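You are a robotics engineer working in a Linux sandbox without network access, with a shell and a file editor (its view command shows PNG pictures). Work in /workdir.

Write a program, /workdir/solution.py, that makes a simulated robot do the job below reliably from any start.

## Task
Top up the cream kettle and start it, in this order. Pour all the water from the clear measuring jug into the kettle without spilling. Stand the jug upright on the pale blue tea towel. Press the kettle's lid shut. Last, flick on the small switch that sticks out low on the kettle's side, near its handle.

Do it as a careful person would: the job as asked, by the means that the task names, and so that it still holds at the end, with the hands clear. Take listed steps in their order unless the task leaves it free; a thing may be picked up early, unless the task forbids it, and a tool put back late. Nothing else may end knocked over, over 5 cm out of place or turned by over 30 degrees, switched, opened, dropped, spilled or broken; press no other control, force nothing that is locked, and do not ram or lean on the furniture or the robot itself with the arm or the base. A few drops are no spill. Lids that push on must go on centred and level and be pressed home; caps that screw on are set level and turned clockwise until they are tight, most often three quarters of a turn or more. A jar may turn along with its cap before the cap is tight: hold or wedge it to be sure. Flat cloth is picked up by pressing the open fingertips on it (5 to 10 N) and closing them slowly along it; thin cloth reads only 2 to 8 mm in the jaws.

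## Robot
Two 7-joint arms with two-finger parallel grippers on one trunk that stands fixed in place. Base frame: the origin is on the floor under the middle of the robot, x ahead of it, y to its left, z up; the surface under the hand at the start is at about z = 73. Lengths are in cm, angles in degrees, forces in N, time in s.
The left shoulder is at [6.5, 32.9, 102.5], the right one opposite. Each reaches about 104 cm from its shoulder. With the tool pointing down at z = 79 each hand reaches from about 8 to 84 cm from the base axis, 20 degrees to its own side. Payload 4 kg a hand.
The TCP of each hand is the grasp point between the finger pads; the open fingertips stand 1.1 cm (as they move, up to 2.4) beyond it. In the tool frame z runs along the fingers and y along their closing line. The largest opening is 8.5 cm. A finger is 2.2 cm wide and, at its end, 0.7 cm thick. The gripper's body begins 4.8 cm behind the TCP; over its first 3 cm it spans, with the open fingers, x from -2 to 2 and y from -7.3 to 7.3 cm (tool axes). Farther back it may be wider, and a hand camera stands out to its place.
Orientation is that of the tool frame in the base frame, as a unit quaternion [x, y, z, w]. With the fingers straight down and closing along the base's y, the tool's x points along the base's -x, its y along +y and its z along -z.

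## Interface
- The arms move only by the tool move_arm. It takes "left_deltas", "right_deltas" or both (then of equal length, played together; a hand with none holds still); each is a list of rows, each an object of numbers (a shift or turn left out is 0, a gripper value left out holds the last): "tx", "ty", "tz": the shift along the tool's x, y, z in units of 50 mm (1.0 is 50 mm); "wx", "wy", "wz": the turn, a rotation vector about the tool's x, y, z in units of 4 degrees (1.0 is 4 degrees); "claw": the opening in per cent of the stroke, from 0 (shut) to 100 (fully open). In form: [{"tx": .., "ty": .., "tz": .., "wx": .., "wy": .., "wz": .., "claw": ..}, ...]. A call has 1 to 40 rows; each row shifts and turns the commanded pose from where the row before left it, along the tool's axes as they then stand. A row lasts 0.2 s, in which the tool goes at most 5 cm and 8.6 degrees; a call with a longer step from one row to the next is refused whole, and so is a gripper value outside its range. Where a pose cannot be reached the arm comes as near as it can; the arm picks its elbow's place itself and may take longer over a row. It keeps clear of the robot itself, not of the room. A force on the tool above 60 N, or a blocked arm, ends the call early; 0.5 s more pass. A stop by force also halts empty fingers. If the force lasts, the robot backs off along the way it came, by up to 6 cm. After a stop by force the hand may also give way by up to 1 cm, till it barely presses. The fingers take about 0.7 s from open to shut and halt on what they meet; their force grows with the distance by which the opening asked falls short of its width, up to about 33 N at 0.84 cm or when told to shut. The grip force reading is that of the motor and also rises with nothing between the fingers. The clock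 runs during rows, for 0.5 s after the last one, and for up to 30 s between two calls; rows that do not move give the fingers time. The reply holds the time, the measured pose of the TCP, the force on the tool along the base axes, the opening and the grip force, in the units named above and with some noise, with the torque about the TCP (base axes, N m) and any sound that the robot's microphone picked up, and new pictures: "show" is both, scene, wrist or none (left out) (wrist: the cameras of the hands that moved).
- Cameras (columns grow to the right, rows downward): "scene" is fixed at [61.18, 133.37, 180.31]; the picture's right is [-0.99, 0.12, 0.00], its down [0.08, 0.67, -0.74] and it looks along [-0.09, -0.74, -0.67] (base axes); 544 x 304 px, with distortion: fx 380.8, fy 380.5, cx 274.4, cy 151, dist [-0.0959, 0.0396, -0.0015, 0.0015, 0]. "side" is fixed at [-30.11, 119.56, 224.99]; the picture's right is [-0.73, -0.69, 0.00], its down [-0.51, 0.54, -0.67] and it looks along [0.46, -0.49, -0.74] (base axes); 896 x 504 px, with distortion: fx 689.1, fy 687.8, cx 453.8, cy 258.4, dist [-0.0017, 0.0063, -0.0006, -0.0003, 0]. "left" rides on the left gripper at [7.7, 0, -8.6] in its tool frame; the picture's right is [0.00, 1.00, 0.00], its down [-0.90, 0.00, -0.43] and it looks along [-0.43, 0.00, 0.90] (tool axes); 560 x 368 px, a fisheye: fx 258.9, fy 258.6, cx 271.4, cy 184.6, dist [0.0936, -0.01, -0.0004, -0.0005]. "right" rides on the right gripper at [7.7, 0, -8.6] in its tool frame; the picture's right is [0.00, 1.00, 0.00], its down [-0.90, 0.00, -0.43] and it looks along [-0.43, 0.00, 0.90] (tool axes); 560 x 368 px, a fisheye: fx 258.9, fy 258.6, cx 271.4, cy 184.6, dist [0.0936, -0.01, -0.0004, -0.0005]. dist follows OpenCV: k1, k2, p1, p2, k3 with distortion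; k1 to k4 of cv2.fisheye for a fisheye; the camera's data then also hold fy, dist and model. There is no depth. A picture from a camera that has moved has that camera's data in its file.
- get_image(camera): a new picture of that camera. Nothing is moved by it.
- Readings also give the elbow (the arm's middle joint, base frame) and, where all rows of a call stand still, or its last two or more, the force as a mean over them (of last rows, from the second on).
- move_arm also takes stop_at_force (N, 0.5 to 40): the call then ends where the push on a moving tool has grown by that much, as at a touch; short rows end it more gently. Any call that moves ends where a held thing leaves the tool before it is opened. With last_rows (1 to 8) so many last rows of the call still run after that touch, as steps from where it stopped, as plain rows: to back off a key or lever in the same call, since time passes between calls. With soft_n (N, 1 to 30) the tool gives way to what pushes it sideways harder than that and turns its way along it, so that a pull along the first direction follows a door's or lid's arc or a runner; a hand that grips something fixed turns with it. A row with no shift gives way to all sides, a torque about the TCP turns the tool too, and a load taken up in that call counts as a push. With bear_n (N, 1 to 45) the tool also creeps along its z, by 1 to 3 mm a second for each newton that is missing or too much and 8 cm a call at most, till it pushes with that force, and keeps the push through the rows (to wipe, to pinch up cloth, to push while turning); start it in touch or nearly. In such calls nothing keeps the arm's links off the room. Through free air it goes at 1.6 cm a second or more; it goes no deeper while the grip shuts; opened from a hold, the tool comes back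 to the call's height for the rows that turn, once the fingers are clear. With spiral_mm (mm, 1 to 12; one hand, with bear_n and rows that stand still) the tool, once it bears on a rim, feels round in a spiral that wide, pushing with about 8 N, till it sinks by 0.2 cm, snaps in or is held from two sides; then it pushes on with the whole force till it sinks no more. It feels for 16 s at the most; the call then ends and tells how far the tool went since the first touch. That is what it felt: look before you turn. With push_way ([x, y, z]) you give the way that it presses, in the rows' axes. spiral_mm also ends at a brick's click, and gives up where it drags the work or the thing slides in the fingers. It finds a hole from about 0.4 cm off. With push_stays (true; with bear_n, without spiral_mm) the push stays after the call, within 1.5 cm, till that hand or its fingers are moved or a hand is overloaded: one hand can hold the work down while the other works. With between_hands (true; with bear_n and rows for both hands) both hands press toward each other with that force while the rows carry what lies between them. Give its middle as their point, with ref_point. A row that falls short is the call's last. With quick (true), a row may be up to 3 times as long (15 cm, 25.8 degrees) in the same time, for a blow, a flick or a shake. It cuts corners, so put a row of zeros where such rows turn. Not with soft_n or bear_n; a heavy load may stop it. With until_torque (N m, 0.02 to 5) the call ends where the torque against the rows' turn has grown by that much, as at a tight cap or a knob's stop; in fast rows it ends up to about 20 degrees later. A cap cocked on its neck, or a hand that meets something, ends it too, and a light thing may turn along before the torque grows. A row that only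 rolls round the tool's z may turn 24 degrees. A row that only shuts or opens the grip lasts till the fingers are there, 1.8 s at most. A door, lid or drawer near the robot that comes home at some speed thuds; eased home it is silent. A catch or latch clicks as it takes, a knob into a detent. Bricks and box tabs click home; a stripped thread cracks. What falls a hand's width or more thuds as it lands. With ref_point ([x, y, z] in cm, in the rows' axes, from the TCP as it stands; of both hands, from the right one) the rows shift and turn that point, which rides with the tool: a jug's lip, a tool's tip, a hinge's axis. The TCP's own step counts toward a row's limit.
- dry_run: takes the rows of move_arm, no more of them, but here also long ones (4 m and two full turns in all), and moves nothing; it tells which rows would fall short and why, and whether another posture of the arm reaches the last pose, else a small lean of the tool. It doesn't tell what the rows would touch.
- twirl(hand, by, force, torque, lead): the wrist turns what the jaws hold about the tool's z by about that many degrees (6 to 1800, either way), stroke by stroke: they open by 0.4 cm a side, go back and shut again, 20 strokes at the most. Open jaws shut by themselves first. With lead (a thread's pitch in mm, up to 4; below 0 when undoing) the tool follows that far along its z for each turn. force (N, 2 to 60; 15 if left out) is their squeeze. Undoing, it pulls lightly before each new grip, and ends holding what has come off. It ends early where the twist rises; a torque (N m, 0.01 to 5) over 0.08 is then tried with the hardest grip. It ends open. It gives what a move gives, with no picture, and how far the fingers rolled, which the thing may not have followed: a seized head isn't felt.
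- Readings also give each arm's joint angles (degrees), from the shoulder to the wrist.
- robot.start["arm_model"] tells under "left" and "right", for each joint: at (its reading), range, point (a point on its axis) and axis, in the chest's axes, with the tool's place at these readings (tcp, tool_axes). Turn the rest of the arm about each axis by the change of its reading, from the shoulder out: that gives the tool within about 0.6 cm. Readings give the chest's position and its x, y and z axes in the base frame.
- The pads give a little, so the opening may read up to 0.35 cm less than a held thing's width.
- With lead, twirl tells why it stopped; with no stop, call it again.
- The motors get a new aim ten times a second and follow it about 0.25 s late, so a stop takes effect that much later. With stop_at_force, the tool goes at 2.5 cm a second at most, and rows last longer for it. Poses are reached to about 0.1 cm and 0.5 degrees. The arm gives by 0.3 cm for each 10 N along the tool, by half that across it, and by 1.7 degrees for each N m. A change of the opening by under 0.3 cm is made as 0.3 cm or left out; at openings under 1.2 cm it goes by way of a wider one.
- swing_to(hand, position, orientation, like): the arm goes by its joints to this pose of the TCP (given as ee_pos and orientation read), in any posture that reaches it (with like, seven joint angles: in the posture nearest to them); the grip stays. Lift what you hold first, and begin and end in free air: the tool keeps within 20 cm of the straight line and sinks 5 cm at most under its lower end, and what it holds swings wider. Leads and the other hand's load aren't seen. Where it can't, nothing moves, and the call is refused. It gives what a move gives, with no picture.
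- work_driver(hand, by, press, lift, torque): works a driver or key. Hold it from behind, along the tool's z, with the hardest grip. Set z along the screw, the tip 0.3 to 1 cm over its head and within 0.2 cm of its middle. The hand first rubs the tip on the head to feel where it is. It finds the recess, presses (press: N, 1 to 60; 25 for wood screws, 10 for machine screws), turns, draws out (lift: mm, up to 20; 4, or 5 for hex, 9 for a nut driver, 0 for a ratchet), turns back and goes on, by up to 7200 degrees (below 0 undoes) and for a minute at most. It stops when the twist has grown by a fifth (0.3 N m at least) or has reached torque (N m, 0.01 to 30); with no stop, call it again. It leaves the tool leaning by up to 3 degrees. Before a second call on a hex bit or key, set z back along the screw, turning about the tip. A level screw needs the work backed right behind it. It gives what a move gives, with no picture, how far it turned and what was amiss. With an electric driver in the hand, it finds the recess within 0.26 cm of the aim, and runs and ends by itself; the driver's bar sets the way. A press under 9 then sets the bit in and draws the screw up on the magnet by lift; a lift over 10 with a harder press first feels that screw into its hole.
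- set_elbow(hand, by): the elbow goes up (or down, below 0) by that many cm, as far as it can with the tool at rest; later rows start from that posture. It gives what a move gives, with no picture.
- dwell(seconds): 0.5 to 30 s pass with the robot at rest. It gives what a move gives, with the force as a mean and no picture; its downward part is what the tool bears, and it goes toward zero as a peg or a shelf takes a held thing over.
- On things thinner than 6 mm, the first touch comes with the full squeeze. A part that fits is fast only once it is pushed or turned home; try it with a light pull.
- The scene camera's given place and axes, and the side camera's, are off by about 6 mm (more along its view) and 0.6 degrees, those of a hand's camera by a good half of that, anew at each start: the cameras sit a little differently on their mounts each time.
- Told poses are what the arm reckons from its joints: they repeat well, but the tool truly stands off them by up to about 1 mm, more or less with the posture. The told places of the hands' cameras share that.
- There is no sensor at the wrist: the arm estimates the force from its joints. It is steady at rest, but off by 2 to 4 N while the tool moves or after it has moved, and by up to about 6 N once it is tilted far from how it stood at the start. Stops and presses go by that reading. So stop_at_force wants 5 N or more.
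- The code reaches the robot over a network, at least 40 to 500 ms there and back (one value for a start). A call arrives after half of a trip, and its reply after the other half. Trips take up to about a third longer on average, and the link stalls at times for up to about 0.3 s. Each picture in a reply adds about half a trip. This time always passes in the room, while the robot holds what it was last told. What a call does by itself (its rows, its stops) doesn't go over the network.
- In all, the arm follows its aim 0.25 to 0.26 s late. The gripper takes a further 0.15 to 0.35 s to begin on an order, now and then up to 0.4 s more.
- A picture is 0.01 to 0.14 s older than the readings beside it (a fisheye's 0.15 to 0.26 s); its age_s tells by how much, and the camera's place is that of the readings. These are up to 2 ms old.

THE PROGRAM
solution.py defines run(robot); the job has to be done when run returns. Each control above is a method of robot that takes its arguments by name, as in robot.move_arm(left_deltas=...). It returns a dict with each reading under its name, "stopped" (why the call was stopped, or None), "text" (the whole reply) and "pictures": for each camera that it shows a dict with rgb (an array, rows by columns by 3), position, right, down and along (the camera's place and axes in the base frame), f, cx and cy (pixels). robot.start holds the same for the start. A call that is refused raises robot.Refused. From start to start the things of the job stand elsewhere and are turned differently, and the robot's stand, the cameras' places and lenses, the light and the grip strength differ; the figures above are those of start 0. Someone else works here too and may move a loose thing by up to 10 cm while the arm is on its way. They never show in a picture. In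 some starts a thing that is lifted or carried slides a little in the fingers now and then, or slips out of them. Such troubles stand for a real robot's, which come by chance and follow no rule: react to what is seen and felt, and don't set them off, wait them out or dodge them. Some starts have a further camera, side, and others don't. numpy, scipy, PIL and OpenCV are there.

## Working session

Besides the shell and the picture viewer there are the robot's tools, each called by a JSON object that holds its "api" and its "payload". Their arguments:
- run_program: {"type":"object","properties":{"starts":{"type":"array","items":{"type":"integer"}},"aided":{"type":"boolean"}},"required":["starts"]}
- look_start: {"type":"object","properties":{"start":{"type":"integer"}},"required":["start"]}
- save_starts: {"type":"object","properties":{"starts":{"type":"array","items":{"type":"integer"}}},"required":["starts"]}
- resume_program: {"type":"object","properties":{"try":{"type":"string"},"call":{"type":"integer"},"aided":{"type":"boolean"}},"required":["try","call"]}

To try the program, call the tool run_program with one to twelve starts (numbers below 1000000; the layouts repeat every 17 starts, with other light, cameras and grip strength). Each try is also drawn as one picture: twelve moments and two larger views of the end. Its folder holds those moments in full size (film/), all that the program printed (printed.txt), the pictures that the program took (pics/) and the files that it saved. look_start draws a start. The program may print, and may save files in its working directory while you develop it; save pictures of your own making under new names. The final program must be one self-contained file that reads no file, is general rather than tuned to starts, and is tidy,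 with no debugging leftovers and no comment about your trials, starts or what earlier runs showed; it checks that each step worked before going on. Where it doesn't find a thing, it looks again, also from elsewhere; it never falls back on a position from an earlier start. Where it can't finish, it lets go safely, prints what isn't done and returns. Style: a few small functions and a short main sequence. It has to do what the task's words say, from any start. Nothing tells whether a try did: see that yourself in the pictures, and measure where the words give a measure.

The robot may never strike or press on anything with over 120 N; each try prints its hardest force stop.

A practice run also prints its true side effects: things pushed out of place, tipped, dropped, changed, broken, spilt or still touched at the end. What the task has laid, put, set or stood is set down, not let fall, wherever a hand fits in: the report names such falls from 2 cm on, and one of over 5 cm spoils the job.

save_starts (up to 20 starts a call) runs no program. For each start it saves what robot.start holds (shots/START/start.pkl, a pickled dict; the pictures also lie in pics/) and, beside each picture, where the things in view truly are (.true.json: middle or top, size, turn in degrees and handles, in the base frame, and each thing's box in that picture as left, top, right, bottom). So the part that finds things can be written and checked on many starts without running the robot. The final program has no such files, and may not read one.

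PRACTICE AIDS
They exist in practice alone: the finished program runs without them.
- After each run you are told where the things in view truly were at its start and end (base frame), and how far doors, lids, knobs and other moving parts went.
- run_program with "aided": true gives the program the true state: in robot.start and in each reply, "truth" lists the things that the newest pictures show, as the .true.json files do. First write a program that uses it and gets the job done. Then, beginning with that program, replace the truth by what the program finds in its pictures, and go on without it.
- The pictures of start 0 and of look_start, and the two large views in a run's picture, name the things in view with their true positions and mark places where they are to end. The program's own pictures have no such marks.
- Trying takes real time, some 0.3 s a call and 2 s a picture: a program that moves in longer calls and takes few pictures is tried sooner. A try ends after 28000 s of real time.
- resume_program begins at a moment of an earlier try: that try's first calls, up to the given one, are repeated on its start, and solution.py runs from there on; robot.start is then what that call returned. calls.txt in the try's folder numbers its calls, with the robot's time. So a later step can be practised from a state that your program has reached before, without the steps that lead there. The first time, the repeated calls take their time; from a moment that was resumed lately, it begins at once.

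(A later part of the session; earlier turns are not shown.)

{"api": "run_program", "payload": {"starts": [0,1,2,3,4,5,6,7,8], "aided": true}}

```text
start 0: the program ran to its end; ended at 206 s after 98 calls; force stops 0; side effects: none; picture: runs/008_start0/film.png
truly, at the start (base frame, cm): measuring jug middle [46.5, 61.5, 80.2], turned -166.0 degrees; kettle middle [67.0, 50.6, 84.4], turned -90.0 degrees; tea towel middle [44.9, -25.1, 73.1], its own corners [[57.8, -7.1, 73.1], [28.0, -12.1, 73.1], [32.5, -42.1, 73.1], [62.3, -37.1, 73.1]], 100% lying open; kettle lid middle [67.1, 48.4, 100.2], turned to 82.0 degrees (shut 0.0, open 82.0); kettle switch middle [57.4, 48.2, 76.8], turned to 0.0 degrees (shut 0.0, open 14.0); flask cup middle [75.0, 20.0, 96.2], turned -90.0 degrees
truly, at the end (base frame, cm): measuring jug middle [46.1, -24.7, 80.3], turned 15.0 degrees; kettle middle [67.0, 50.6, 84.4], turned -90.0 degrees; tea towel middle [44.9, -25.1, 73.1], its own corners [[57.8, -7.1, 73.1], [28.0, -12.1, 73.1], [32.5, -42.1, 73.1], [62.3, -37.1, 73.1]], 100% lying open; kettle lid middle [67.1, 53.4, 94.5], turned to -0.0 degrees (shut 0.0, open 82.0); kettle switch middle [57.5, 48.3, 75.8], turned to 14.0 degrees (shut 0.0, open 14.0); mug middle [40.0, 41.8, 77.7], turned 180.0 degrees; mug middle [55.0, 31.7, 77.7], turned -100.0 degrees; flask cup middle [75.0, 20.0, 96.2], turned -90.0 degrees; mug middle [37.0, 24.7, 77.7], turned -140.0 degrees; kettle base middle [67.0, 53.8, 74.1], turned -90.0 degrees; vacuum flask middle [75.0, 20.0, 85.6], turned -90.0 degrees
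truly, parts that move: kettle lid turns from 0 (shut) to 82 (open) degrees: 82 at the start, -0 to 82 on the way, -0 at the end; kettle switch turns from 0 (shut) to 14 (open) degrees: 0 at the start, 0 to 14 on the way, 14 at the end
6, -0.2, -5.1] inhand handle [ 9.5 -0.1  8. ] centre [ 1.5 -0.1  7.2] tilt 45
pour45_scene: q [-34, 24, 6, 110, 31, -29, 20] gap 0.99 F [0.6, -0.2, -5.1] inhand handle [ 9.5 -0.1  8. ] centre [ 1.5 -0.1  7.2] tilt 45
pour75: q [-4, 25, 27, 120, -2, -44, 64] gap 0.96 F [1.8, -2.6, -5.8] inhand handle [ 9.5 -0.1  8. ] centre [ 1.5 -0.1  7.3] tilt 75
pour105: q [16, 33, 37, 125, -20, -63, 93] gap 0.96 F [-0.7, 0.6, -2.4] inhand handle [ 9.5 -0.1  8. ] centre [ 1.4 -0.1  7.3] tilt 105
poured: q [-61, 24, -17, 84, 117, -35, -99] gap 0.96 F [-1.2, -0.8, -4.1] inhand handle [ 9.4 -0.   8. ] centre [ 1.4 -0.2  7.3] tilt 0
towel2: q [-28, 6, 6, 73, -1, 100, -82] gap 8.51 F [-0.6, -0.9, 0.6]
over_towel: q [14, 32, -34, 75, 137, -32, -113] gap 0.96 F [-0.2, -1.2, -2.5] inhand handle [ 9.5 -0.   8. ] centre [ 1.4 -0.1  7.2] tilt 1
elbow t: 148.3 | left_ee_pos: [53.85, -21.88, 100.65] | left_orientation: [0.672, -0.512, 0.409, 0.346] | left_ft_force: [0.3, -1.1, -0.3] | left_torque: [0.35, -0.39, 0.3] | left_finger_gap: 0.96 | left_finger_force: 
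half: q [25, 40, -13, 92, 83, -33, -55] gap 0.96 F [0.3, -1.1, -0.3] inhand handle [ 9.4 -0.   8. ] centre [ 1.4 -0.1  7.3] tilt 0
low: q [26, 55, -11, 95, 63, -39, -28] gap 0.96 F [1.0, -0.9, -0.4] inhand handle [ 9.4 -0.   8. ] centre [ 1.4 -0.1  7.2] tilt 0
towel3: q [-28, 6, 6, 73, -1, 100, -82] gap 8.51 F [-0.6, -0.9, 0.6]
touch True -0.302216022800053
down: q [26, 60, -11, 94, 59, -42, -22] gap 0.96 F [0.2, 1.0, 1.6] inhand handle [ 9.5 -0.1  8. ] centre [ 1.4 -0.1  7.3] tilt 1
opened: q [26, 61, -11, 94, 60, -42, -22] gap 3.36 F [0.5, -0.5, 2.3]
released: q [16, 50, -9, 109, 67, -49, -21] gap 3.39 F [1.0, -1.4, 0.4]
placed: q [37, 22, 14, 93, 123, -48, -96] gap 3.39 F [-0.7, -2.1, 0.5]
towel4: q [-28, 6, 6, 73, -1, 100, -82] gap 8.51 F [-0.6, -0.9, 0.6]
{'name': 'measuring jug', 'centre': [46.1, -24.7, 80.3], 'size': [17.3, 12.0, 14.5], 'yaw': 15.0, 'tilt': 0, 'foot_top_z': [73.1, 87.6], 'handles': [[53.8, -22.7, 81.1]]}
kettle3: q [-21, 7, -2, 96, 1, 36, 0] gap 3.36 F [-0.3, -1.0, -0.6]
lid_near: q [-8, 20, -2, 74, 9, 57, -16] gap 0.0 F [-0.6, -0.1, -1.8]
['heard: click']
lid touch True 0.41153903091735344
kettle4: q [-24, 8, -5, 95, 2, 37, -1] gap 8.48 F [-1.4, -0.5, -1.7]
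switch_far: q [-12, 13, -1, 102, 8, 49, 156] gap 8.48 F [1.5, -0.4, -1.9]
switch_near: q [-13, 28, 0, 107, 10, 29, 154] gap 0.0 F [0.1, 0.4, -2.0]
switch False ['heard: click']
switch_on: q [-13, 28, 0, 107, 10, 29, 154] gap 0.0 F [1.5, -0.7, -1.1]

start 1: the program ran to its end; ended at 209 s after 98 calls; force stops 0; side effects: none; picture: runs/008_start1/film.png
truly, at the start (base frame, cm): measuring jug middle [46.8, 54.9, 80.2], turned -171.0 degrees; kettle middle [72.0, 50.6, 84.4], turned -90.0 degrees; tea towel middle [49.9, -25.1, 73.1], its own corners [[62.8, -7.1, 73.1], [33.0, -12.1, 73.1], [37.5, -42.2, 73.1], [67.3, -37.1, 73.1]], 100% lying open; kettle lid middle [72.1, 48.4, 100.2], turned to 82.0 degrees (shut 0.0, open 82.0); kettle switch middle [62.4, 48.2, 76.8], turned to 0.0 degrees (shut 0.0, open 14.0); mug middle [37.0, 30.0, 77.7], turned 180.0 degrees; flask cup middle [80.0, 20.0, 96.2], turned -90.0 degrees; mug middle [34.0, 13.0, 77.7], turned -140.0 degrees
truly, at the end (base frame, cm): measuring jug middle [51.1, -24.8, 80.3], turned 18.0 degrees; kettle middle [72.0, 50.6, 84.4], turned -90.0 degrees; tea towel middle [49.9, -25.1, 73.1], its own corners [[62.8, -7.1, 73.1], [33.0, -12.1, 73.1], [37.5, -42.2, 73.1], [67.3, -37.1, 73.1]], 100% lying open; kettle lid middle [72.1, 53.4, 94.5], turned to -0.0 degrees (shut 0.0, open 82.0); kettle switch middle [62.5, 48.3, 75.8], turned to 14.0 degrees (shut 0.0, open 14.0); flask cup middle [80.0, 20.0, 96.2], turned -90.0 degrees; mug middle [37.0, 30.0, 77.7], turned 180.0 degrees; mug middle [52.1, 20.0, 77.7], turned -100.0 degrees; kettle base middle [72.0, 53.8, 74.1], turned -90.0 degrees; vacuum flask middle [80.0, 20.0, 85.6], turned -90.0 degrees
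truly, parts that move: kettle lid turns from 0 (shut) to 82 (open) degrees: 82 at the start, -0 to 82 on the way, -0 at the end; kettle switch turns from 0 (shut) to 14 (open) degrees: 0 at the start, 0 to 14 on the way, 14 at the end
gap 1.0 F [-1.5, -3.2, -5.0] inhand handle [9.4 0.1 7.9] centre [ 1.5 -0.   7.3] tilt 45
pour45_scene: q [-74, 48, -68, 100, 140, 33, -59] gap 1.0 F [-1.5, -3.2, -5.0] inhand handle [9.5 0.1 8. ] centre [ 1.5 -0.   7.3] tilt 45
pour75: q [-60, 44, -61, 109, 152, 57, -52] gap 0.95 F [0.2, -1.4, -4.0] inhand handle [9.4 0.  8. ] centre [ 1.4 -0.1  7.3] tilt 75
pour105: q [-41, 44, -48, 114, 157, 78, -37] gap 0.95 F [-1.1, -2.5, -1.3] inhand handle [9.4 0.  7.9] centre [ 1.4 -0.1  7.3] tilt 105
poured: q [-50, 28, -8, 77, 118, -35, -104] gap 0.95 F [-0.9, -3.1, -3.7] inhand handle [ 9.4 -0.   7.3] centre [ 1.4 -0.3  6.5] tilt 1
towel2: q [-28, 6, 6, 74, -1, 100, -82] gap 8.52 F [4.1, 2.2, -0.3]
over_towel: q [17, 34, -26, 69, 135, -34, -114] gap 0.95 F [0.4, 0.7, -3.5] inhand handle [ 9.4 -0.1  7.3] centre [ 1.4 -0.3  6.6] tilt 1
elbow t: 148.9 | left_ee_pos: [58.66, -21.42, 100.53] | left_orientation: [0.686, -0.492, 0.418, 0.335] | left_ft_force: [-0.2, -0.6, -1.7] | left_torque: [-0.16, 0.22, 0.14] | left_finger_gap: 0.95 | left_finger_force
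half: q [23, 44, -13, 86, 87, -32, -60] gap 0.95 F [-0.2, -0.6, -1.7] inhand handle [ 9.4 -0.1  7.3] centre [ 1.4 -0.4  6.6] tilt 1
low: q [23, 57, -14, 89, 67, -35, -32] gap 0.95 F [0.0, -0.6, -1.8] inhand handle [ 9.5 -0.   7.2] centre [ 1.4 -0.3  6.6] tilt 1
towel3: q [-28, 6, 6, 74, -1, 100, -82] gap 8.52 F [4.1, 2.2, -0.3]
touch True 0.33778397719994757
down: q [24, 62, -12, 88, 63, -38, -27] gap 0.95 F [0.3, -1.2, -1.5] inhand handle [ 9.4 -0.   7.3] centre [ 1.4 -0.3  6.7] tilt 1
opened: q [24, 62, -12, 88, 64, -38, -27] gap 3.4 F [-2.7, -0.4, -1.8]
released: q [14, 51, -11, 104, 68, -45, -25] gap 3.4 F [-0.2, -0.7, -2.9]
placed: q [37, 25, 17, 87, 124, -51, -100] gap 3.4 F [0.1, 0.6, -0.7]
towel4: q [-28, 6, 6, 74, -1, 100, -82] gap 8.52 F [4.1, 2.2, -0.3]
{'name': 'measuring jug', 'centre': [51.1, -24.8, 80.3], 'size': [17.3, 12.0, 14.5], 'yaw': 18.0, 'tilt': 0, 'foot_top_z': [73.1, 87.6], 'handles': [[58.8, -22.4, 81.1]]}
kettle3: q [-18, 13, 0, 88, 0, 38, 1] gap 3.4 F [-1.4, -1.3, 2.0]
lid_near: q [-6, 27, 1, 63, 6, 60, -13] gap 0.0 F [-1.3, -2.4, -1.3]
['heard: click']
lid touch True 0.4015390309173483
kettle4: q [-19, 14, -2, 88, 1, 38, -1] gap 8.52 F [0.3, 0.0, 0.7]
switch_far: q [-11, 19, -2, 93, 8, 52, 155] gap 8.52 F [-0.1, -1.0, 0.4]
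switch_near: q [-11, 33, 0, 97, 9, 34, 155] gap 0.0 F [0.9, -1.8, 1.3]
switch False ['heard: click']
switch_on: q [-12, 33, 0, 97, 9, 34, 154] gap 0.0 F [0.8, 0.2, -0.3]

start 2: the program ran to its end; ended at 219 s after 97 calls; force stops 0; side effects: none; picture: runs/008_start2/film.png
truly, at the start (base frame, cm): measuring jug middle [54.4, 61.9, 80.2], turned 33.0 degrees; kettle middle [77.0, 50.6, 84.4], turned -90.0 degrees; tea towel middle [54.9, -25.1, 73.1], its own corners [[67.8, -7.1, 73.1], [38.0, -12.1, 73.1], [42.5, -42.2, 73.1], [72.3, -37.1, 73.1]], 100% lying open; kettle lid middle [77.1, 48.4, 100.2], turned to 82.0 degrees (shut 0.0, open 82.0); kettle switch middle [67.4, 48.2, 76.8], turned to 0.0 degrees (shut 0.0, open 14.0); mug middle [47.0, 16.4, 77.7], turned -140.0 degrees
truly, at the end (base frame, cm): measuring jug middle [55.9, -24.7, 80.3], turned 23.0 degrees; kettle middle [77.0, 50.6, 84.4], turned -90.0 degrees; tea towel middle [54.9, -25.1, 73.1], its own corners [[67.8, -7.1, 73.1], [38.0, -12.1, 73.1], [42.5, -42.2, 73.1], [72.3, -37.1, 73.1]], 100% lying open; kettle lid middle [77.1, 53.4, 94.5], turned to -0.0 degrees (shut 0.0, open 82.0); kettle switch middle [67.5, 48.3, 75.8], turned to 14.0 degrees (shut 0.0, open 14.0); mug middle [50.0, 33.5, 77.7], turned 180.0 degrees; flask cup middle [85.0, 20.0, 96.2], turned -90.0 degrees; mug middle [65.0, 23.4, 77.7], turned -100.0 degrees; kettle base middle [77.0, 53.8, 74.1], turned -90.0 degrees; mug middle [47.0, 16.4, 77.7], turned -140.0 degrees; vacuum flask middle [85.0, 20.0, 85.6], turned -90.0 degrees
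truly, parts that move: kettle lid turns from 0 (shut) to 82 (open) degrees: 82 at the start, -0 to 82 on the way, -0 at the end; kettle switch turns from 0 (shut) to 14 (open) degrees: 0 at the start, 0 to 14 on the way, 14 at the end; floor fan vanes turns from 0 (shut) to 180 (open) degrees: 0 at the start, 0 to 0 on the way, 0 at the end
, 137, 30, -58] gap 0.95 F [-2.1, -0.6, -1.5] inhand handle [9.4 0.1 7.9] centre [ 1.4 -0.2  7.1] tilt 45
pour45_scene: q [-65, 48, -61, 92, 137, 30, -58] gap 0.95 F [-2.1, -0.6, -1.5] inhand handle [9.4 0.1 7.9] centre [ 1.4 -0.2  7.1] tilt 45
pour75: q [-52, 46, -54, 100, 150, 53, -52] gap 0.95 F [-2.1, -1.3, -1.5] inhand handle [9.6 0.1 7.9] centre [ 1.5 -0.2  7.2] tilt 75
pour105: q [-35, 45, -42, 104, 156, 73, -37] gap 0.95 F [-4.1, -2.4, -0.1] inhand handle [9.7 0.2 7.9] centre [ 1.6 -0.2  7.2] tilt 105
poured: q [-40, 32, 1, 69, 118, -36, -110] gap 0.95 F [-2.2, -1.9, 0.0] inhand handle [9.4 0.1 7.9] centre [ 1.2 -0.2  7.1] tilt 1
towel2: q [-31, 6, 2, 74, 0, 100, -82] gap 8.52 F [1.5, 1.8, -0.9]
over_towel: q [21, 37, -16, 62, 132, -38, -115] gap 0.95 F [-0.4, -0.7, -0.7] inhand handle [9.4 0.2 7.1] centre [ 1.4 -0.2  6.4] tilt 2
elbow t: 152.4 | left_ee_pos: [63.53, -20.91, 100.62] | left_orientation: [0.7, -0.472, 0.428, 0.323] | left_ft_force: [-1.0, -1.1, -1.3] | left_torque: [0.04, 0.1, 0.21] | left_finger_gap: 0.95 | left_finger_force: 21
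half: q [23, 46, -12, 80, 91, -31, -67] gap 0.95 F [-1.0, -1.1, -1.3] inhand handle [9.3 0.1 7.1] centre [ 1.2 -0.2  6.4] tilt 2
low: q [22, 59, -13, 82, 70, -33, -38] gap 0.95 F [-0.6, -1.4, -1.0] inhand handle [9.3 0.1 7.1] centre [ 1.3 -0.3  6.4] tilt 2
towel3: q [-31, 6, 2, 74, 0, 100, -82] gap 8.52 F [1.5, 1.8, -0.9]
touch True 0.6277839771999396
down: q [22, 64, -12, 82, 66, -36, -32] gap 0.95 F [0.8, -2.4, 0.5] inhand handle [9.3 0.1 7.1] centre [ 1.3 -0.1  6.4] tilt 2
opened: q [22, 64, -12, 81, 68, -35, -34] gap 3.4 F [-0.9, -1.8, 0.9]
released: q [12, 52, -12, 99, 70, -42, -29] gap 3.4 F [0.5, -1.2, -0.4]
placed: q [36, 29, 20, 81, 123, -52, -103] gap 3.4 F [-1.5, -0.3, -2.1]
towel4: q [-31, 6, 2, 74, 0, 100, -82] gap 8.52 F [1.5, 1.8, -0.9]
{'name': 'measuring jug', 'centre': [55.9, -24.7, 80.3], 'size': [17.3, 12.0, 14.5], 'yaw': 23.0, 'tilt': 0, 'foot_top_z': [73.1, 87.6], 'handles': [[63.4, -21.6, 81.0]]}
kettle3: q [-18, 20, -2, 79, 1, 41, -1] gap 3.4 F [-1.9, 0.4, 1.4]
lid_near: q [-6, 35, 1, 49, 5, 66, -11] gap 0.0 F [-2.5, 0.4, 1.0]
['heard: click']
lid touch True 0.3115390309173449
kettle4: q [-19, 20, -3, 79, 1, 41, 0] gap 8.48 F [-0.5, -1.2, 0.3]
switch_far: q [-10, 26, -2, 84, 8, 55, 154] gap 8.48 F [-1.8, -1.0, 0.9]
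switch_near: q [-11, 39, 0, 87, 9, 39, 154] gap 0.0 F [-0.7, 0.1, 1.3]
switch False ['heard: click']
switch_on: q [-10, 38, 0, 87, 9, 39, 154] gap 0.0 F [-0.4, -0.3, -0.7]

start 3: the program ran to its end; ended at 232 s after 98 calls; force stops 0; side effects: none; picture: runs/008_start3/film.png
truly, at the start (base frame, cm): measuring jug middle [43.9, 66.7, 80.2], turned -167.0 degrees; kettle middle [72.0, 55.6, 84.4], turned -90.0 degrees; tea towel middle [49.9, -20.1, 73.1], its own corners [[62.8, -2.1, 73.1], [33.0, -7.1, 73.1], [37.5, -37.2, 73.1], [67.3, -32.1, 73.1]], 100% lying open; kettle lid middle [72.1, 53.4, 100.2], turned to 82.0 degrees (shut 0.0, open 82.0); kettle switch middle [62.4, 53.2, 76.8], turned to 0.0 degrees (shut 0.0, open 14.0); mug middle [40.6, 35.0, 77.7], turned 180.0 degrees
truly, at the end (base frame, cm): measuring jug middle [51.1, -19.4, 80.3], turned 20.0 degrees; kettle middle [72.0, 55.6, 84.4], turned -90.0 degrees; tea towel middle [49.9, -20.1, 73.1], its own corners [[62.8, -2.1, 73.1], [33.0, -7.1, 73.1], [37.5, -37.2, 73.1], [67.3, -32.1, 73.1]], 100% lying open; kettle lid middle [72.1, 58.4, 94.5], turned to -0.0 degrees (shut 0.0, open 82.0); kettle switch middle [62.5, 53.3, 75.8], turned to 14.0 degrees (shut 0.0, open 14.0); mug middle [40.6, 35.0, 77.7], turned 180.0 degrees; flask cup middle [80.0, 25.0, 96.2], turned -90.0 degrees; mug middle [55.6, 25.0, 77.7], turned -100.0 degrees; kettle base middle [72.0, 58.8, 74.1], turned -90.0 degrees; vacuum flask middle [80.0, 25.0, 85.6], turned -90.0 degrees
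truly, parts that move: kettle lid turns from 0 (shut) to 82 (open) degrees: 82 at the start, -0 to 82 on the way, -0 at the end; kettle switch turns from 0 (shut) to 14 (open) degrees: 0 at the start, 0 to 14 on the way, 14 at the end; floor fan vanes turns from 0 (shut) to 180 (open) degrees: 0 at the start, 0 to 0 on the way, 0 at the end
] tilt 0
pour45: q [-76, 51, -68, 94, 138, 27, -52] gap 0.96 F [-1.5, 4.7, -2.5] inhand handle [9.5 0.  8. ] centre [1.5 0.1 7.2] tilt 45
pour45_scene: q [-76, 51, -68, 94, 138, 27, -52] gap 0.96 F [-1.5, 4.7, -2.5] inhand handle [9.5 0.  8. ] centre [1.5 0.1 7.2] tilt 45
pour75: q [-66, 48, -64, 105, 155, 52, -48] gap 0.96 F [-0.6, 4.6, -0.8] inhand handle [9.6 0.1 7.9] centre [1.5 0.1 7.2] tilt 75
pour105: q [-50, 47, -52, 112, 163, 74, -35] gap 0.96 F [-1.3, 4.5, -0.6] inhand handle [9.5 0.1 7.9] centre [1.4 0.1 7.2] tilt 105
poured: q [-52, 33, -6, 68, 120, -40, -107] gap 0.96 F [-0.7, 3.4, -1.9] inhand handle [9.4 0.1 7.9] centre [1.4 0.  7.2] tilt 1
towel2: q [-31, 6, 2, 73, 0, 100, -82] gap 8.52 F [0.8, 1.7, 0.1]
over_towel: q [10, 29, -29, 78, 130, -33, -108] gap 0.96 F [-0.4, 2.1, -1.6] inhand handle [9.5 0.1 8. ] centre [1.4 0.  7.3] tilt 0
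elbow t: 163.0 | left_ee_pos: [58.57, -16.0, 100.43] | left_orientation: [0.696, -0.477, 0.427, 0.326] | left_ft_force: [-1.2, 1.1, -1.0] | left_torque: [-0.2, 0.32, -0.3] | left_finger_gap: 0.96 | left_finger_force: 4
half: q [16, 40, -17, 94, 82, -32, -52] gap 0.96 F [-1.2, 1.1, -1.0] inhand handle [9.5 0.1 8. ] centre [1.4 0.1 7.3] tilt 0
low: q [18, 55, -14, 97, 62, -39, -24] gap 0.96 F [-0.1, 1.2, -0.5] inhand handle [9.5 0.  8. ] centre [1.5 0.  7.3] tilt 0
towel3: q [-31, 6, 2, 73, 0, 100, -82] gap 8.52 F [0.8, 1.7, 0.1]
touch True -0.322216022800049
down: q [20, 60, -12, 96, 59, -42, -20] gap 0.96 F [-1.7, 2.5, 1.9] inhand handle [9.5 0.  8. ] centre [1.4 0.  7.4] tilt 1
opened: q [19, 60, -11, 95, 60, -42, -20] gap 3.36 F [-1.9, 0.8, 0.1]
released: q [9, 50, -10, 111, 67, -49, -20] gap 3.36 F [-0.7, 0.2, -1.3]
placed: q [30, 21, 13, 94, 124, -48, -96] gap 3.36 F [-0.7, 1.6, 0.1]
towel4: q [-31, 6, 2, 73, 0, 100, -82] gap 8.52 F [0.8, 1.7, 0.1]
{'name': 'measuring jug', 'centre': [51.1, -19.4, 80.3], 'size': [17.3, 12.0, 14.5], 'yaw': 20.0, 'tilt': 0, 'foot_top_z': [73.1, 87.6], 'handles': [[58.7, -16.7, 81.1]]}
kettle3: q [-22, 16, -1, 85, 1, 38, -1] gap 3.36 F [-0.7, 1.8, 3.5]
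lid_near: q [-10, 29, 0, 60, 6, 62, -12] gap 0.0 F [-1.7, 3.6, 0.3]
['heard: click']
lid touch True 0.3915390309173432
kettle4: q [-24, 16, -3, 85, 1, 38, -1] gap 8.52 F [-1.9, 3.4, 0.9]
switch_far: q [-18, 20, -2, 92, 6, 52, 162] gap 8.52 F [-0.3, 2.8, 0.3]
switch_near: q [-19, 35, -2, 94, 9, 35, 160] gap 0.0 F [-0.9, 1.8, 1.0]
switch False ['heard: click']
switch_on: q [-21, 35, -6, 95, 12, 35, 158] gap 0.0 F [0.2, 3.2, 0.5]

start 4: the program ran to its end; ended at 234 s after 98 calls; force stops 0; side effects: none; picture: runs/008_start4/film.png
truly, at the start (base frame, cm): measuring jug middle [48.7, 65.7, 80.2], turned 65.0 degrees; kettle middle [72.0, 55.6, 84.4], turned -90.0 degrees; tea towel middle [49.9, -20.1, 73.1], its own corners [[62.8, -2.1, 73.1], [33.0, -7.1, 73.1], [37.5, -37.2, 73.1], [67.3, -32.1, 73.1]], 100% lying open; kettle lid middle [72.1, 53.4, 100.2], turned to 82.0 degrees (shut 0.0, open 82.0); kettle switch middle [62.4, 53.2, 76.8], turned to 0.0 degrees (shut 0.0, open 14.0); mug middle [45.0, 43.1, 77.7], turned 180.0 degrees; mug middle [42.0, 26.1, 77.7], turned -140.0 degrees
truly, at the end (base frame, cm): measuring jug middle [50.6, -19.2, 80.3], turned 19.0 degrees; kettle middle [72.0, 55.6, 84.4], turned -90.0 degrees; tea towel middle [49.9, -20.1, 73.1], its own corners [[62.8, -2.1, 73.1], [33.0, -7.1, 73.1], [37.5, -37.2, 73.1], [67.3, -32.1, 73.1]], 100% lying open; kettle lid middle [72.1, 58.4, 94.5], turned to -0.0 degrees (shut 0.0, open 82.0); kettle switch middle [62.5, 53.3, 75.8], turned to 14.0 degrees (shut 0.0, open 14.0); mug middle [45.0, 43.1, 77.7], turned 180.0 degrees; mug middle [60.0, 33.1, 77.7], turned -100.0 degrees; flask cup middle [80.0, 25.0, 96.2], turned -90.0 degrees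; mug middle [42.0, 26.1, 77.7], turned -140.0 degrees; kettle base middle [72.0, 58.8, 74.1], turned -90.0 degrees; vacuum flask middle [80.0, 25.0, 85.6], turned -90.0 degrees
truly, parts that move: kettle lid turns from 0 (shut) to 82 (open) degrees: 82 at the start, -0 to 82 on the way, -0 at the end; kettle switch turns from 0 (shut) to 14 (open) degrees: 0 at the start, 0 to 14 on the way, 14 at the end; floor fan vanes turns from 0 (shut) to 180 (open) degrees: 0 at the start, 0 to 0 on the way, 0 at the end
2, 96, 38, -23, 13] gap 0.99 F [-1.0, 0.1, -7.8] inhand handle [ 9.4 -0.4  6.3] centre [ 1.4 -0.   5.6] tilt 45
pour45_scene: q [-38, 31, 2, 96, 38, -23, 13] gap 0.99 F [-1.0, 0.1, -7.8] inhand handle [ 9.4 -0.4  6.3] centre [ 1.4 -0.   5.6] tilt 45
pour75: q [-7, 32, 31, 108, 5, -40, 55] gap 0.99 F [-0.1, -0.6, -5.9] inhand handle [ 9.4 -0.4  6.3] centre [ 1.3 -0.   5.7] tilt 75
pour105: q [14, 40, 45, 114, -13, -56, 82] gap 0.99 F [-1.4, 0.0, -5.1] inhand handle [ 9.3 -0.4  6.3] centre [ 1.3 -0.2  5.7] tilt 105
poured: q [-80, 58, -89, 67, 53, 37, 4] gap 0.99 F [0.3, -2.1, -6.7] inhand handle [ 9.4 -0.4  6.3] centre [ 1.4 -0.1  5.6] tilt 3
towel2: q [-28, 6, 6, 74, -1, 100, -82] gap 8.51 F [-1.2, -0.6, 0.2]
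over_towel: q [-10, 55, -90, 77, 52, 33, 0] gap 0.96 F [1.3, -0.4, -3.5] inhand handle [9.4 0.1 6.7] centre [1.4 0.  6. ] tilt 8
elbow t: 166.0 | left_ee_pos: [58.54, -15.98, 100.46] | left_orientation: [0.698, -0.475, 0.427, 0.323] | left_ft_force: [-0.9, -1.7, -0.8] | left_torque: [0.22, -0.12, 0.19] | left_finger_gap: 0.96 | left_finger_force
half: q [-7, 57, -63, 94, 26, 1, 26] gap 0.96 F [-0.9, -1.7, -0.8] inhand handle [9.4 0.2 6.7] centre [1.4 0.1 6. ] tilt 8
low: q [-4, 70, -55, 96, 31, -12, 32] gap 0.96 F [0.3, -0.3, -2.1] inhand handle [9.5 0.2 6.7] centre [1.4 0.  6. ] tilt 8
towel3: q [-28, 6, 6, 74, -1, 100, -82] gap 8.51 F [-1.2, -0.6, 0.2]
touch True 1.1377839771999447
down: q [-4, 74, -55, 96, 33, -14, 33] gap 0.96 F [0.7, -0.7, -0.5] inhand handle [9.4 0.  6.7] centre [1.4 0.5 6.1] tilt 4
opened: q [-4, 74, -55, 95, 34, -13, 33] gap 3.43 F [-0.3, -1.1, -1.1]
released: q [-20, 68, -60, 110, 36, -11, 32] gap 3.43 F [-1.1, -1.9, -1.1]
placed: q [-22, 40, -75, 91, 22, 36, 23] gap 3.43 F [-0.3, -1.0, -2.4]
towel4: q [-28, 6, 6, 74, -1, 100, -82] gap 8.51 F [-1.2, -0.6, 0.2]
{'name': 'measuring jug', 'centre': [50.6, -19.2, 80.3], 'size': [17.3, 12.0, 14.5], 'yaw': 19.0, 'tilt': 0, 'foot_top_z': [73.1, 87.6], 'handles': [[58.2, -16.6, 81.1]]}
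kettle3: q [-23, 16, -2, 85, 1, 39, 0] gap 3.43 F [-0.6, 0.3, -3.5]
lid_near: q [-10, 29, 0, 60, 6, 61, -13] gap 0.0 F [-1.2, -0.5, -3.8]
['heard: click']
lid touch True 0.4515390309173455
kettle4: q [-24, 16, -3, 84, 1, 39, -1] gap 8.51 F [-0.8, -0.5, -3.5]
switch_far: q [-16, 20, 0, 92, 6, 51, 163] gap 8.51 F [-1.1, 0.8, -0.5]
switch_near: q [-19, 35, -2, 94, 9, 35, 161] gap 0.0 F [0.4, -1.8, -1.9]
switch False ['heard: click']
switch_on: q [-22, 35, -7, 95, 14, 35, 156] gap 0.0 F [-0.9, -2.1, -4.6]

start 5: the program ran to its end; ended at 242 s after 98 calls; force stops 0; side effects: none; picture: runs/008_start5/film.png
truly, at the start (base frame, cm): measuring jug middle [38.9, 54.9, 80.2], turned -136.0 degrees; kettle middle [72.0, 50.6, 84.4], turned -90.0 degrees; tea towel middle [49.9, -25.1, 73.1], its own corners [[62.8, -7.1, 73.1], [33.0, -12.1, 73.1], [37.5, -42.2, 73.1], [67.3, -37.1, 73.1]], 100% lying open; kettle lid middle [72.1, 48.4, 100.2], turned to 82.0 degrees (shut 0.0, open 82.0); kettle switch middle [62.4, 48.2, 76.8], turned to 0.0 degrees (shut 0.0, open 14.0); mug middle [41.1, 30.0, 77.7], turned 180.0 degrees; mug middle [38.0, 13.0, 77.7], turned -140.0 degrees; flask cup middle [80.0, 20.0, 96.2], turned -90.0 degrees
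truly, at the end (base frame, cm): measuring jug middle [51.1, -24.7, 80.3], turned 17.0 degrees; kettle middle [72.0, 50.6, 84.4], turned -90.0 degrees; tea towel middle [49.9, -25.1, 73.1], its own corners [[62.8, -7.1, 73.1], [33.0, -12.1, 73.1], [37.5, -42.2, 73.1], [67.3, -37.1, 73.1]], 100% lying open; kettle lid middle [72.1, 53.4, 94.5], turned to -0.0 degrees (shut 0.0, open 82.0); kettle switch middle [62.5, 48.3, 75.8], turned to 14.0 degrees (shut 0.0, open 14.0); mug middle [41.1, 30.0, 77.7], turned 180.0 degrees; flask cup middle [80.0, 20.0, 96.2], turned -90.0 degrees; mug middle [56.1, 20.0, 77.7], turned -100.0 degrees; kettle base middle [72.0, 53.8, 74.1], turned -90.0 degrees; vacuum flask middle [80.0, 20.0, 85.6], turned -90.0 degrees
truly, parts that move: kettle lid turns from 0 (shut) to 82 (open) degrees: 82 at the start, -0 to 82 on the way, -0 at the end; kettle switch turns from 0 (shut) to 14 (open) degrees: 0 at the start, 0 to 14 on the way, 14 at the end
[-1.5, 0.2, -5.0] inhand handle [ 9.5 -0.1  7.9] centre [ 1.5 -0.1  7.2] tilt 45
pour45_scene: q [-69, 41, -56, 100, 150, 27, -77] gap 0.99 F [-1.5, 0.2, -5.0] inhand handle [ 9.5 -0.1  7.9] centre [ 1.5 -0.1  7.2] tilt 45
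pour75: q [-52, 37, -46, 109, 154, 51, -64] gap 0.97 F [-1.4, 0.4, -3.3] inhand handle [ 9.5 -0.1  7.9] centre [ 1.6 -0.1  7.2] tilt 75
pour105: q [-34, 39, -36, 114, 155, 74, -45] gap 0.97 F [-0.4, 0.3, -1.8] inhand handle [ 9.5 -0.   7.9] centre [ 1.4 -0.1  7.3] tilt 105
poured: q [-59, 29, -22, 77, 128, -30, -110] gap 0.97 F [0.0, 0.3, -3.5] inhand handle [9.6 0.  7.9] centre [ 1.5 -0.   7.2] tilt 0
towel2: q [-30, 6, 2, 74, 0, 100, -82] gap 8.51 F [-0.7, 0.6, 1.8]
over_towel: q [13, 36, -36, 68, 146, -32, -120] gap 0.97 F [-1.9, 2.3, -2.3] inhand handle [ 9.5 -0.   8. ] centre [ 1.5 -0.1  7.2] tilt 1
elbow t: 173.1 | left_ee_pos: [58.71, -21.41, 100.56] | left_orientation: [0.686, -0.492, 0.418, 0.334] | left_ft_force: [-2.4, 3.0, -2.5] | left_torque: [-0.12, -0.15, 0.31] | left_finger_gap: 0.97 | left_finger_force
half: q [24, 43, -12, 86, 87, -32, -60] gap 0.97 F [-2.4, 3.0, -2.5] inhand handle [ 9.4 -0.   8. ] centre [ 1.5 -0.1  7.2] tilt 0
low: q [24, 57, -12, 89, 66, -36, -32] gap 0.97 F [-2.1, 2.0, -0.8] inhand handle [ 9.5 -0.1  7.9] centre [ 1.4 -0.1  7.2] tilt 0
towel3: q [-30, 6, 2, 74, 0, 100, -82] gap 8.51 F [-0.7, 0.6, 1.8]
touch True -0.2922160228000479
down: q [24, 62, -11, 88, 62, -39, -27] gap 0.97 F [-3.5, 1.8, 0.0] inhand handle [ 9.5 -0.   8. ] centre [ 1.4 -0.1  7.3] tilt 1
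opened: q [24, 63, -12, 87, 63, -39, -27] gap 3.37 F [-3.4, 1.8, -1.0]
released: q [15, 52, -10, 104, 68, -46, -25] gap 3.37 F [-3.2, 1.1, -3.2]
placed: q [36, 25, 16, 87, 124, -50, -100] gap 3.37 F [-2.0, 0.6, -1.1]
towel4: q [-30, 6, 2, 74, 0, 100, -82] gap 8.51 F [-0.7, 0.6, 1.8]
{'name': 'measuring jug', 'centre': [51.1, -24.7, 80.3], 'size': [17.3, 12.0, 14.5], 'yaw': 17.0, 'tilt': 0, 'foot_top_z': [73.1, 87.6], 'handles': [[58.8, -22.3, 81.1]]}
kettle3: q [-18, 13, -1, 88, 1, 38, -1] gap 3.37 F [0.0, 0.1, 0.2]
lid_near: q [-6, 28, 0, 62, 7, 61, -13] gap 0.0 F [-3.1, 1.3, -1.3]
['heard: click']
lid touch True 0.32153903091735003
kettle4: q [-20, 14, -3, 88, 2, 38, -1] gap 8.51 F [1.0, 1.0, -0.6]
switch_far: q [-10, 19, -1, 94, 8, 52, 155] gap 8.51 F [-0.3, -0.9, 1.2]
switch_near: q [-12, 33, -1, 98, 10, 34, 153] gap 0.0 F [-1.2, -1.2, 1.9]
switch False ['heard: click']
switch_on: q [-11, 33, 0, 98, 9, 33, 154] gap 0.0 F [-0.1, 0.5, -1.8]

start 6: the program ran to its end; ended at 200 s after 97 calls; force stops 0; side effects: none; picture: runs/008_start6/film.png
truly, at the start (base frame, cm): measuring jug middle [54.5, 62.4, 80.2], turned 118.0 degrees; kettle middle [77.0, 50.6, 84.4], turned -90.0 degrees; tea towel middle [54.9, -25.1, 73.1], its own corners [[67.8, -7.1, 73.1], [38.0, -12.1, 73.1], [42.5, -42.2, 73.1], [72.3, -37.1, 73.1]], 100% lying open; kettle lid middle [77.1, 48.4, 100.2], turned to 82.0 degrees (shut 0.0, open 82.0); kettle switch middle [67.4, 48.2, 76.8], turned to 0.0 degrees (shut 0.0, open 14.0); mug middle [37.7, 13.0, 77.7], turned -140.0 degrees
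truly, at the end (base frame, cm): measuring jug middle [55.9, -24.5, 80.4], turned 23.0 degrees; kettle middle [77.0, 50.6, 84.4], turned -90.0 degrees; tea towel middle [54.9, -25.1, 73.1], its own corners [[67.8, -7.1, 73.1], [38.0, -12.1, 73.1], [42.5, -42.2, 73.1], [72.3, -37.1, 73.1]], 100% lying open; kettle lid middle [77.1, 53.4, 94.5], turned to -0.0 degrees (shut 0.0, open 82.0); kettle switch middle [67.5, 48.3, 75.8], turned to 14.0 degrees (shut 0.0, open 14.0); flask cup middle [85.0, 20.0, 96.2], turned -90.0 degrees; mug middle [40.7, 30.0, 77.7], turned 180.0 degrees; mug middle [55.7, 20.0, 77.7], turned -100.0 degrees; kettle base middle [77.0, 53.8, 74.1], turned -90.0 degrees; vacuum flask middle [85.0, 20.0, 85.6], turned -90.0 degrees
truly, parts that move: kettle lid turns from 0 (shut) to 82 (open) degrees: 82 at the start, -0 to 82 on the way, -0 at the end; kettle switch turns from 0 (shut) to 14 (open) degrees: 0 at the start, 0 to 14 on the way, 14 at the end
 0
pour45: q [-18, 34, 21, 94, 35, -23, 5] gap 0.96 F [-1.2, -0.7, -5.2] inhand handle [9.4 0.2 7.6] centre [ 1.4 -0.   6.8] tilt 45
pour45_scene: q [-18, 34, 21, 94, 35, -23, 5] gap 0.96 F [-1.2, -0.7, -5.2] inhand handle [9.4 0.2 7.6] centre [ 1.4 -0.   6.8] tilt 45
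pour75: q [14, 42, 53, 103, 6, -34, 37] gap 0.96 F [-0.6, 1.8, -3.8] inhand handle [9.3 0.2 7.7] centre [ 1.2 -0.   6.9] tilt 75
pour105: q [34, 59, 73, 107, -12, -41, 56] gap 0.96 F [-0.2, -0.3, -2.3] inhand handle [9.3 0.1 7.5] centre [ 1.2 -0.1  6.8] tilt 105
poured: q [-72, 54, -81, 67, 54, 32, -4] gap 0.96 F [-0.7, -0.3, -3.0] inhand handle [9.6 0.2 7.3] centre [ 1.5 -0.1  6.6] tilt 0
towel2: q [-30, 6, 3, 74, 0, 100, -82] gap 8.51 F [0.9, 2.1, 1.1]
over_towel: q [1, 59, -88, 60, 52, 39, 8] gap 0.96 F [1.3, -0.6, -1.9] inhand handle [9.6 0.3 6.9] centre [1.5 0.  6.2] tilt 3
elbow t: 144.5 | left_ee_pos: [63.49, -20.9, 100.59] | left_orientation: [0.7, -0.474, 0.427, 0.322] | left_ft_force: [0.9, -1.7, -2.1] | left_torque: [-0.04, 0.16, -0.24] | left_finger_gap: 0.96 | left_finger_force: 3
half: q [10, 52, -38, 79, -65, 16, 104] gap 0.96 F [0.9, -1.7, -2.1] inhand handle [9.4 0.2 6.9] centre [ 1.4 -0.1  6.2] tilt 3
low: q [0, 79, -66, 81, -61, -5, 130] gap 0.96 F [-0.3, -2.6, -0.7] inhand handle [9.5 0.2 7. ] centre [ 1.4 -0.   6.3] tilt 3
towel3: q [-30, 6, 3, 74, 0, 100, -82] gap 8.51 F [0.9, 2.1, 1.1]
touch True 0.7777839771999453
down: q [-2, 87, -71, 80, -58, -8, 136] gap 0.96 F [-1.1, -0.3, -2.2] inhand handle [9.5 0.2 7. ] centre [1.4 0.  6.3] tilt 2
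opened: q [-1, 86, -70, 80, -59, -7, 136] gap 3.36 F [-1.5, -2.3, -1.1]
released: q [-17, 80, -73, 98, -58, -10, 134] gap 3.36 F [0.0, -3.1, -1.6]
placed: q [25, 28, 2, 80, -46, 47, 71] gap 3.36 F [0.6, -2.5, -1.0]
towel4: q [-30, 6, 3, 74, 0, 100, -82] gap 8.51 F [0.9, 2.1, 1.1]
{'name': 'measuring jug', 'centre': [55.9, -24.5, 80.4], 'size': [17.3, 12.0, 14.5], 'yaw': 23.0, 'tilt': 0, 'foot_top_z': [73.1, 87.6], 'handles': [[63.4, -21.4, 81.1]]}
kettle3: q [-16, 20, 1, 79, -1, 41, 1] gap 3.36 F [-0.8, -2.5, 1.7]
lid_near: q [-4, 35, 3, 49, 3, 66, -10] gap 0.0 F [-2.3, 0.8, 0.0]
['heard: click']
lid touch True 0.5615390309173449
kettle4: q [-17, 20, 0, 78, 0, 41, 1] gap 8.51 F [-0.2, -1.4, 0.2]
switch_far: q [-10, 26, -1, 84, 8, 55, 155] gap 8.51 F [0.9, -1.7, 0.6]
switch_near: q [-10, 38, 0, 87, 9, 39, 154] gap 0.0 F [-0.2, -1.6, 0.4]
switch False ['heard: click']
switch_on: q [-10, 38, 0, 87, 10, 39, 154] gap 0.0 F [0.8, 0.1, -1.8]

start 7: the program ran to its end; ended at 240 s after 98 calls; force stops 0; side effects: none; picture: runs/008_start7/film.png
truly, at the start (base frame, cm): measuring jug middle [34.0, 51.1, 80.2], turned 4.0 degrees; kettle middle [72.0, 50.6, 84.4], turned -90.0 degrees; tea towel middle [49.9, -25.1, 73.1], its own corners [[62.8, -7.1, 73.1], [33.0, -12.1, 73.1], [37.5, -42.2, 73.1], [67.3, -37.1, 73.1]], 100% lying open; kettle lid middle [72.1, 48.4, 100.2], turned to 82.0 degrees (shut 0.0, open 82.0); kettle switch middle [62.4, 48.2, 76.8], turned to 0.0 degrees (shut 0.0, open 14.0); mug middle [42.0, 3.1, 77.7], turned -140.0 degrees
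truly, at the end (base frame, cm): measuring jug middle [51.0, -24.6, 80.3], turned 18.0 degrees; kettle middle [72.0, 50.6, 84.4], turned -90.0 degrees; tea towel middle [49.9, -25.1, 73.1], its own corners [[62.8, -7.1, 73.1], [33.0, -12.1, 73.1], [37.5, -42.2, 73.1], [67.3, -37.1, 73.1]], 100% lying open; kettle lid middle [72.1, 53.4, 94.5], turned to -0.0 degrees (shut 0.0, open 82.0); kettle switch middle [62.5, 48.3, 75.8], turned to 14.0 degrees (shut 0.0, open 14.0); flask cup middle [80.0, 20.0, 96.2], turned -90.0 degrees; mug middle [45.0, 20.1, 77.7], turned 180.0 degrees; kettle base middle [72.0, 53.8, 74.1], turned -90.0 degrees; vacuum flask middle [80.0, 20.0, 85.6], turned -90.0 degrees
truly, parts that move: kettle lid turns from 0 (shut) to 82 (open) degrees: 82 at the start, -0 to 82 on the way, -0 at the end; kettle switch turns from 0 (shut) to 14 (open) degrees: 0 at the start, 0 to 14 on the way, 14 at the end
102, 32, -26, 12] gap 0.96 F [-1.6, -3.7, -4.2] inhand handle [9.4 0.1 8. ] centre [ 1.4 -0.   7.2] tilt 45
pour45_scene: q [-24, 29, 16, 102, 32, -26, 12] gap 0.96 F [-1.6, -3.7, -4.2] inhand handle [9.4 0.1 8. ] centre [ 1.5 -0.   7.3] tilt 45
pour75: q [8, 33, 43, 112, 1, -40, 51] gap 0.96 F [-1.3, -3.9, -3.3] inhand handle [9.4 0.1 8. ] centre [1.4 0.1 7.3] tilt 75
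pour105: q [29, 44, 58, 116, -17, -52, 76] gap 0.96 F [-1.1, -3.8, -2.8] inhand handle [9.5 0.1 8. ] centre [1.4 0.  7.3] tilt 105
poured: q [-51, 28, -9, 76, 119, -35, -105] gap 0.96 F [-1.8, -3.0, -2.8] inhand handle [9.5 0.  8. ] centre [ 1.4 -0.1  7.3] tilt 0
towel2: q [-28, 6, 5, 74, -1, 100, -82] gap 8.52 F [1.3, -0.8, -0.4]
over_towel: q [17, 34, -26, 69, 135, -34, -113] gap 0.96 F [0.2, 0.5, 0.0] inhand handle [9.4 0.1 8. ] centre [ 1.5 -0.   7.2] tilt 0
elbow t: 168.9 | left_ee_pos: [58.71, -21.39, 100.62] | left_orientation: [0.686, -0.492, 0.419, 0.335] | left_ft_force: [-0.8, -0.2, -0.4] | left_torque: [0.12, -0.16, 0.12] | left_finger_gap: 0.96 | left_finger_force
half: q [22, 44, -16, 86, 88, -30, -60] gap 0.96 F [-0.8, -0.2, -0.4] inhand handle [9.5 0.2 8. ] centre [ 1.5 -0.   7.4] tilt 0
low: q [23, 57, -14, 89, 66, -35, -31] gap 0.96 F [0.2, -0.4, -0.5] inhand handle [9.5 0.2 8. ] centre [1.4 0.  7.3] tilt 0
towel3: q [-28, 6, 5, 74, -1, 100, -82] gap 8.52 F [1.3, -0.8, -0.4]
touch True -0.3722160228000604
down: q [24, 63, -13, 88, 62, -38, -26] gap 0.96 F [-0.2, 0.2, 1.8] inhand handle [9.5 0.1 8.1] centre [1.5 0.1 7.4] tilt 1
opened: q [23, 63, -13, 87, 63, -38, -26] gap 3.36 F [-0.5, -0.2, 1.6]
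released: q [14, 52, -12, 104, 68, -45, -24] gap 3.36 F [-0.3, -0.3, 1.8]
placed: q [35, 25, 14, 88, 124, -49, -99] gap 3.36 F [-1.2, 0.1, 1.0]
towel4: q [-28, 6, 5, 74, -1, 100, -82] gap 8.52 F [1.3, -0.8, -0.4]
{'name': 'measuring jug', 'centre': [51.0, -24.6, 80.3], 'size': [17.3, 12.0, 14.5], 'yaw': 18.0, 'tilt': 0, 'foot_top_z': [73.1, 87.6], 'handles': [[58.7, -22.1, 81.1]]}
kettle3: q [-18, 13, -1, 88, 0, 38, 0] gap 3.36 F [-1.6, -2.1, -0.2]
lid_near: q [-6, 27, 0, 63, 6, 61, -13] gap 0.0 F [-0.6, -2.3, 0.4]
['heard: click']
lid touch True 0.42153903091734435
kettle4: q [-20, 14, -3, 87, 1, 39, -1] gap 8.52 F [-0.6, -2.2, -0.8]
switch_far: q [-12, 19, -3, 93, 9, 52, 155] gap 8.52 F [-1.4, -1.2, -0.7]
switch_near: q [-12, 33, 0, 97, 10, 34, 154] gap 0.0 F [-2.1, -2.1, -1.0]
switch False ['heard: click']
switch_on: q [-12, 33, -1, 97, 10, 34, 154] gap 0.0 F [-0.8, -1.3, -1.3]

start 8: the program ran to its end; ended at 228 s after 98 calls; force stops 0; side effects: none; picture: runs/008_start8/film.png
truly, at the start (base frame, cm): measuring jug middle [35.9, 61.8, 80.2], turned 156.0 degrees; kettle middle [72.0, 50.6, 84.4], turned -90.0 degrees; tea towel middle [49.9, -25.1, 73.1], its own corners [[62.8, -7.1, 73.1], [33.0, -12.1, 73.1], [37.5, -42.2, 73.1], [67.3, -37.1, 73.1]], 100% lying open; kettle lid middle [72.1, 48.4, 100.2], turned to 82.0 degrees (shut 0.0, open 82.0); kettle switch middle [62.4, 48.2, 76.8], turned to 0.0 degrees (shut 0.0, open 14.0); mug middle [45.0, 41.5, 77.7], turned 180.0 degrees
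truly, at the end (base frame, cm): measuring jug middle [51.1, -24.6, 80.3], turned 18.0 degrees; kettle middle [72.0, 50.6, 84.4], turned -90.0 degrees; tea towel middle [49.9, -25.1, 73.1], its own corners [[62.8, -7.1, 73.1], [33.0, -12.1, 73.1], [37.5, -42.2, 73.1], [67.3, -37.1, 73.1]], 100% lying open; kettle lid middle [72.1, 53.4, 94.5], turned to -0.0 degrees (shut 0.0, open 82.0); kettle switch middle [62.5, 48.3, 75.8], turned to 14.0 degrees (shut 0.0, open 14.0); mug middle [45.0, 41.5, 77.7], turned 180.0 degrees; mug middle [60.0, 31.4, 77.7], turned -100.0 degrees; flask cup middle [80.0, 20.0, 96.2], turned -90.0 degrees; mug middle [42.0, 24.4, 77.7], turned -140.0 degrees; kettle base middle [72.0, 53.8, 74.1], turned -90.0 degrees; vacuum flask middle [80.0, 20.0, 85.6], turned -90.0 degrees
truly, parts that move: kettle lid turns from 0 (shut) to 82 (open) degrees: 82 at the start, -0 to 82 on the way, -0 at the end; kettle switch turns from 0 (shut) to 14 (open) degrees: 0 at the start, 0 to 14 on the way, 14 at the end; floor fan vanes turns from 0 (shut) to 180 (open) degrees: 0 at the start, 0 to 0 on the way, 0 at the end
41, -56, 100, 148, 27, -75] gap 1.0 F [1.4, 2.0, 1.3] inhand handle [9.5 0.  7.9] centre [ 1.5 -0.1  7.3] tilt 45
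pour45_scene: q [-69, 41, -56, 100, 148, 27, -75] gap 1.0 F [1.4, 2.0, 1.3] inhand handle [9.6 0.  8. ] centre [ 1.5 -0.1  7.3] tilt 45
pour75: q [-54, 38, -48, 109, 153, 52, -62] gap 0.95 F [0.4, 2.4, 0.9] inhand handle [9.6 0.  8. ] centre [ 1.5 -0.   7.2] tilt 75
pour105: q [-35, 40, -38, 114, 156, 75, -44] gap 0.95 F [1.1, 2.4, 5.3] inhand handle [ 9.5 -0.   8. ] centre [ 1.5 -0.   7.3] tilt 105
poured: q [-57, 29, -20, 76, 126, -31, -109] gap 0.95 F [-0.3, 2.0, 3.2] inhand handle [9.5 0.  8.1] centre [ 1.5 -0.1  7.3] tilt 0
towel2: q [-31, 6, 2, 74, 0, 100, -82] gap 8.52 F [-0.4, 0.7, 0.5]
over_towel: q [14, 36, -34, 69, 142, -32, -117] gap 0.95 F [1.6, 0.7, -0.6] inhand handle [ 9.5 -0.   8. ] centre [ 1.4 -0.1  7.3] tilt 0
elbow t: 160.5 | left_ee_pos: [58.67, -21.4, 100.58] | left_orientation: [0.686, -0.491, 0.419, 0.334] | left_ft_force: [2.2, 1.0, -1.5] | left_torque: [0.44, 0.13, -0.6] | left_finger_gap: 0.95 | left_finger_force: 35
half: q [23, 44, -15, 86, 87, -31, -60] gap 0.95 F [2.2, 1.0, -1.5] inhand handle [ 9.6 -0.1  8. ] centre [ 1.5 -0.1  7.3] tilt 0
low: q [23, 57, -14, 89, 66, -35, -31] gap 0.95 F [-0.1, 0.9, -1.2] inhand handle [9.5 0.  8. ] centre [ 1.4 -0.   7.3] tilt 0
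towel3: q [-31, 6, 2, 74, 0, 100, -82] gap 8.52 F [-0.4, 0.7, 0.5]
touch True -0.302216022800053
down: q [24, 62, -12, 88, 62, -38, -26] gap 0.95 F [-0.2, 0.6, 1.8] inhand handle [ 9.5 -0.   8. ] centre [ 1.5 -0.1  7.2] tilt 1
opened: q [24, 62, -12, 87, 63, -38, -27] gap 3.37 F [0.4, -1.2, 1.7]
released: q [14, 52, -11, 104, 68, -45, -24] gap 3.37 F [2.6, -1.0, 1.8]
placed: q [36, 25, 15, 87, 124, -49, -100] gap 3.37 F [1.7, -0.3, 0.5]
towel4: q [-31, 6, 2, 74, 0, 100, -82] gap 8.52 F [-0.4, 0.7, 0.5]
{'name': 'measuring jug', 'centre': [51.1, -24.6, 80.3], 'size': [17.3, 12.0, 14.5], 'yaw': 18.0, 'tilt': 0, 'foot_top_z': [73.1, 87.6], 'handles': [[58.7, -22.1, 81.1]]}
kettle3: q [-17, 13, 0, 88, 0, 38, 0] gap 3.37 F [-0.2, 2.0, 3.2]
lid_near: q [-5, 27, 2, 63, 6, 60, -13] gap 0.0 F [-0.1, 1.2, 1.5]
['heard: click']
lid touch True 0.3715390309173472
kettle4: q [-19, 14, -2, 87, 0, 39, 0] gap 8.52 F [-0.6, 2.1, 1.0]
switch_far: q [-11, 19, -2, 94, 8, 52, 155] gap 8.52 F [3.0, 0.1, 1.9]
switch_near: q [-11, 33, 0, 98, 9, 33, 155] gap 0.0 F [1.4, 2.4, 1.5]
switch False ['heard: click']
switch_on: q [-12, 33, 0, 98, 10, 34, 154] gap 0.0 F [0.7, 1.5, 2.2]
```

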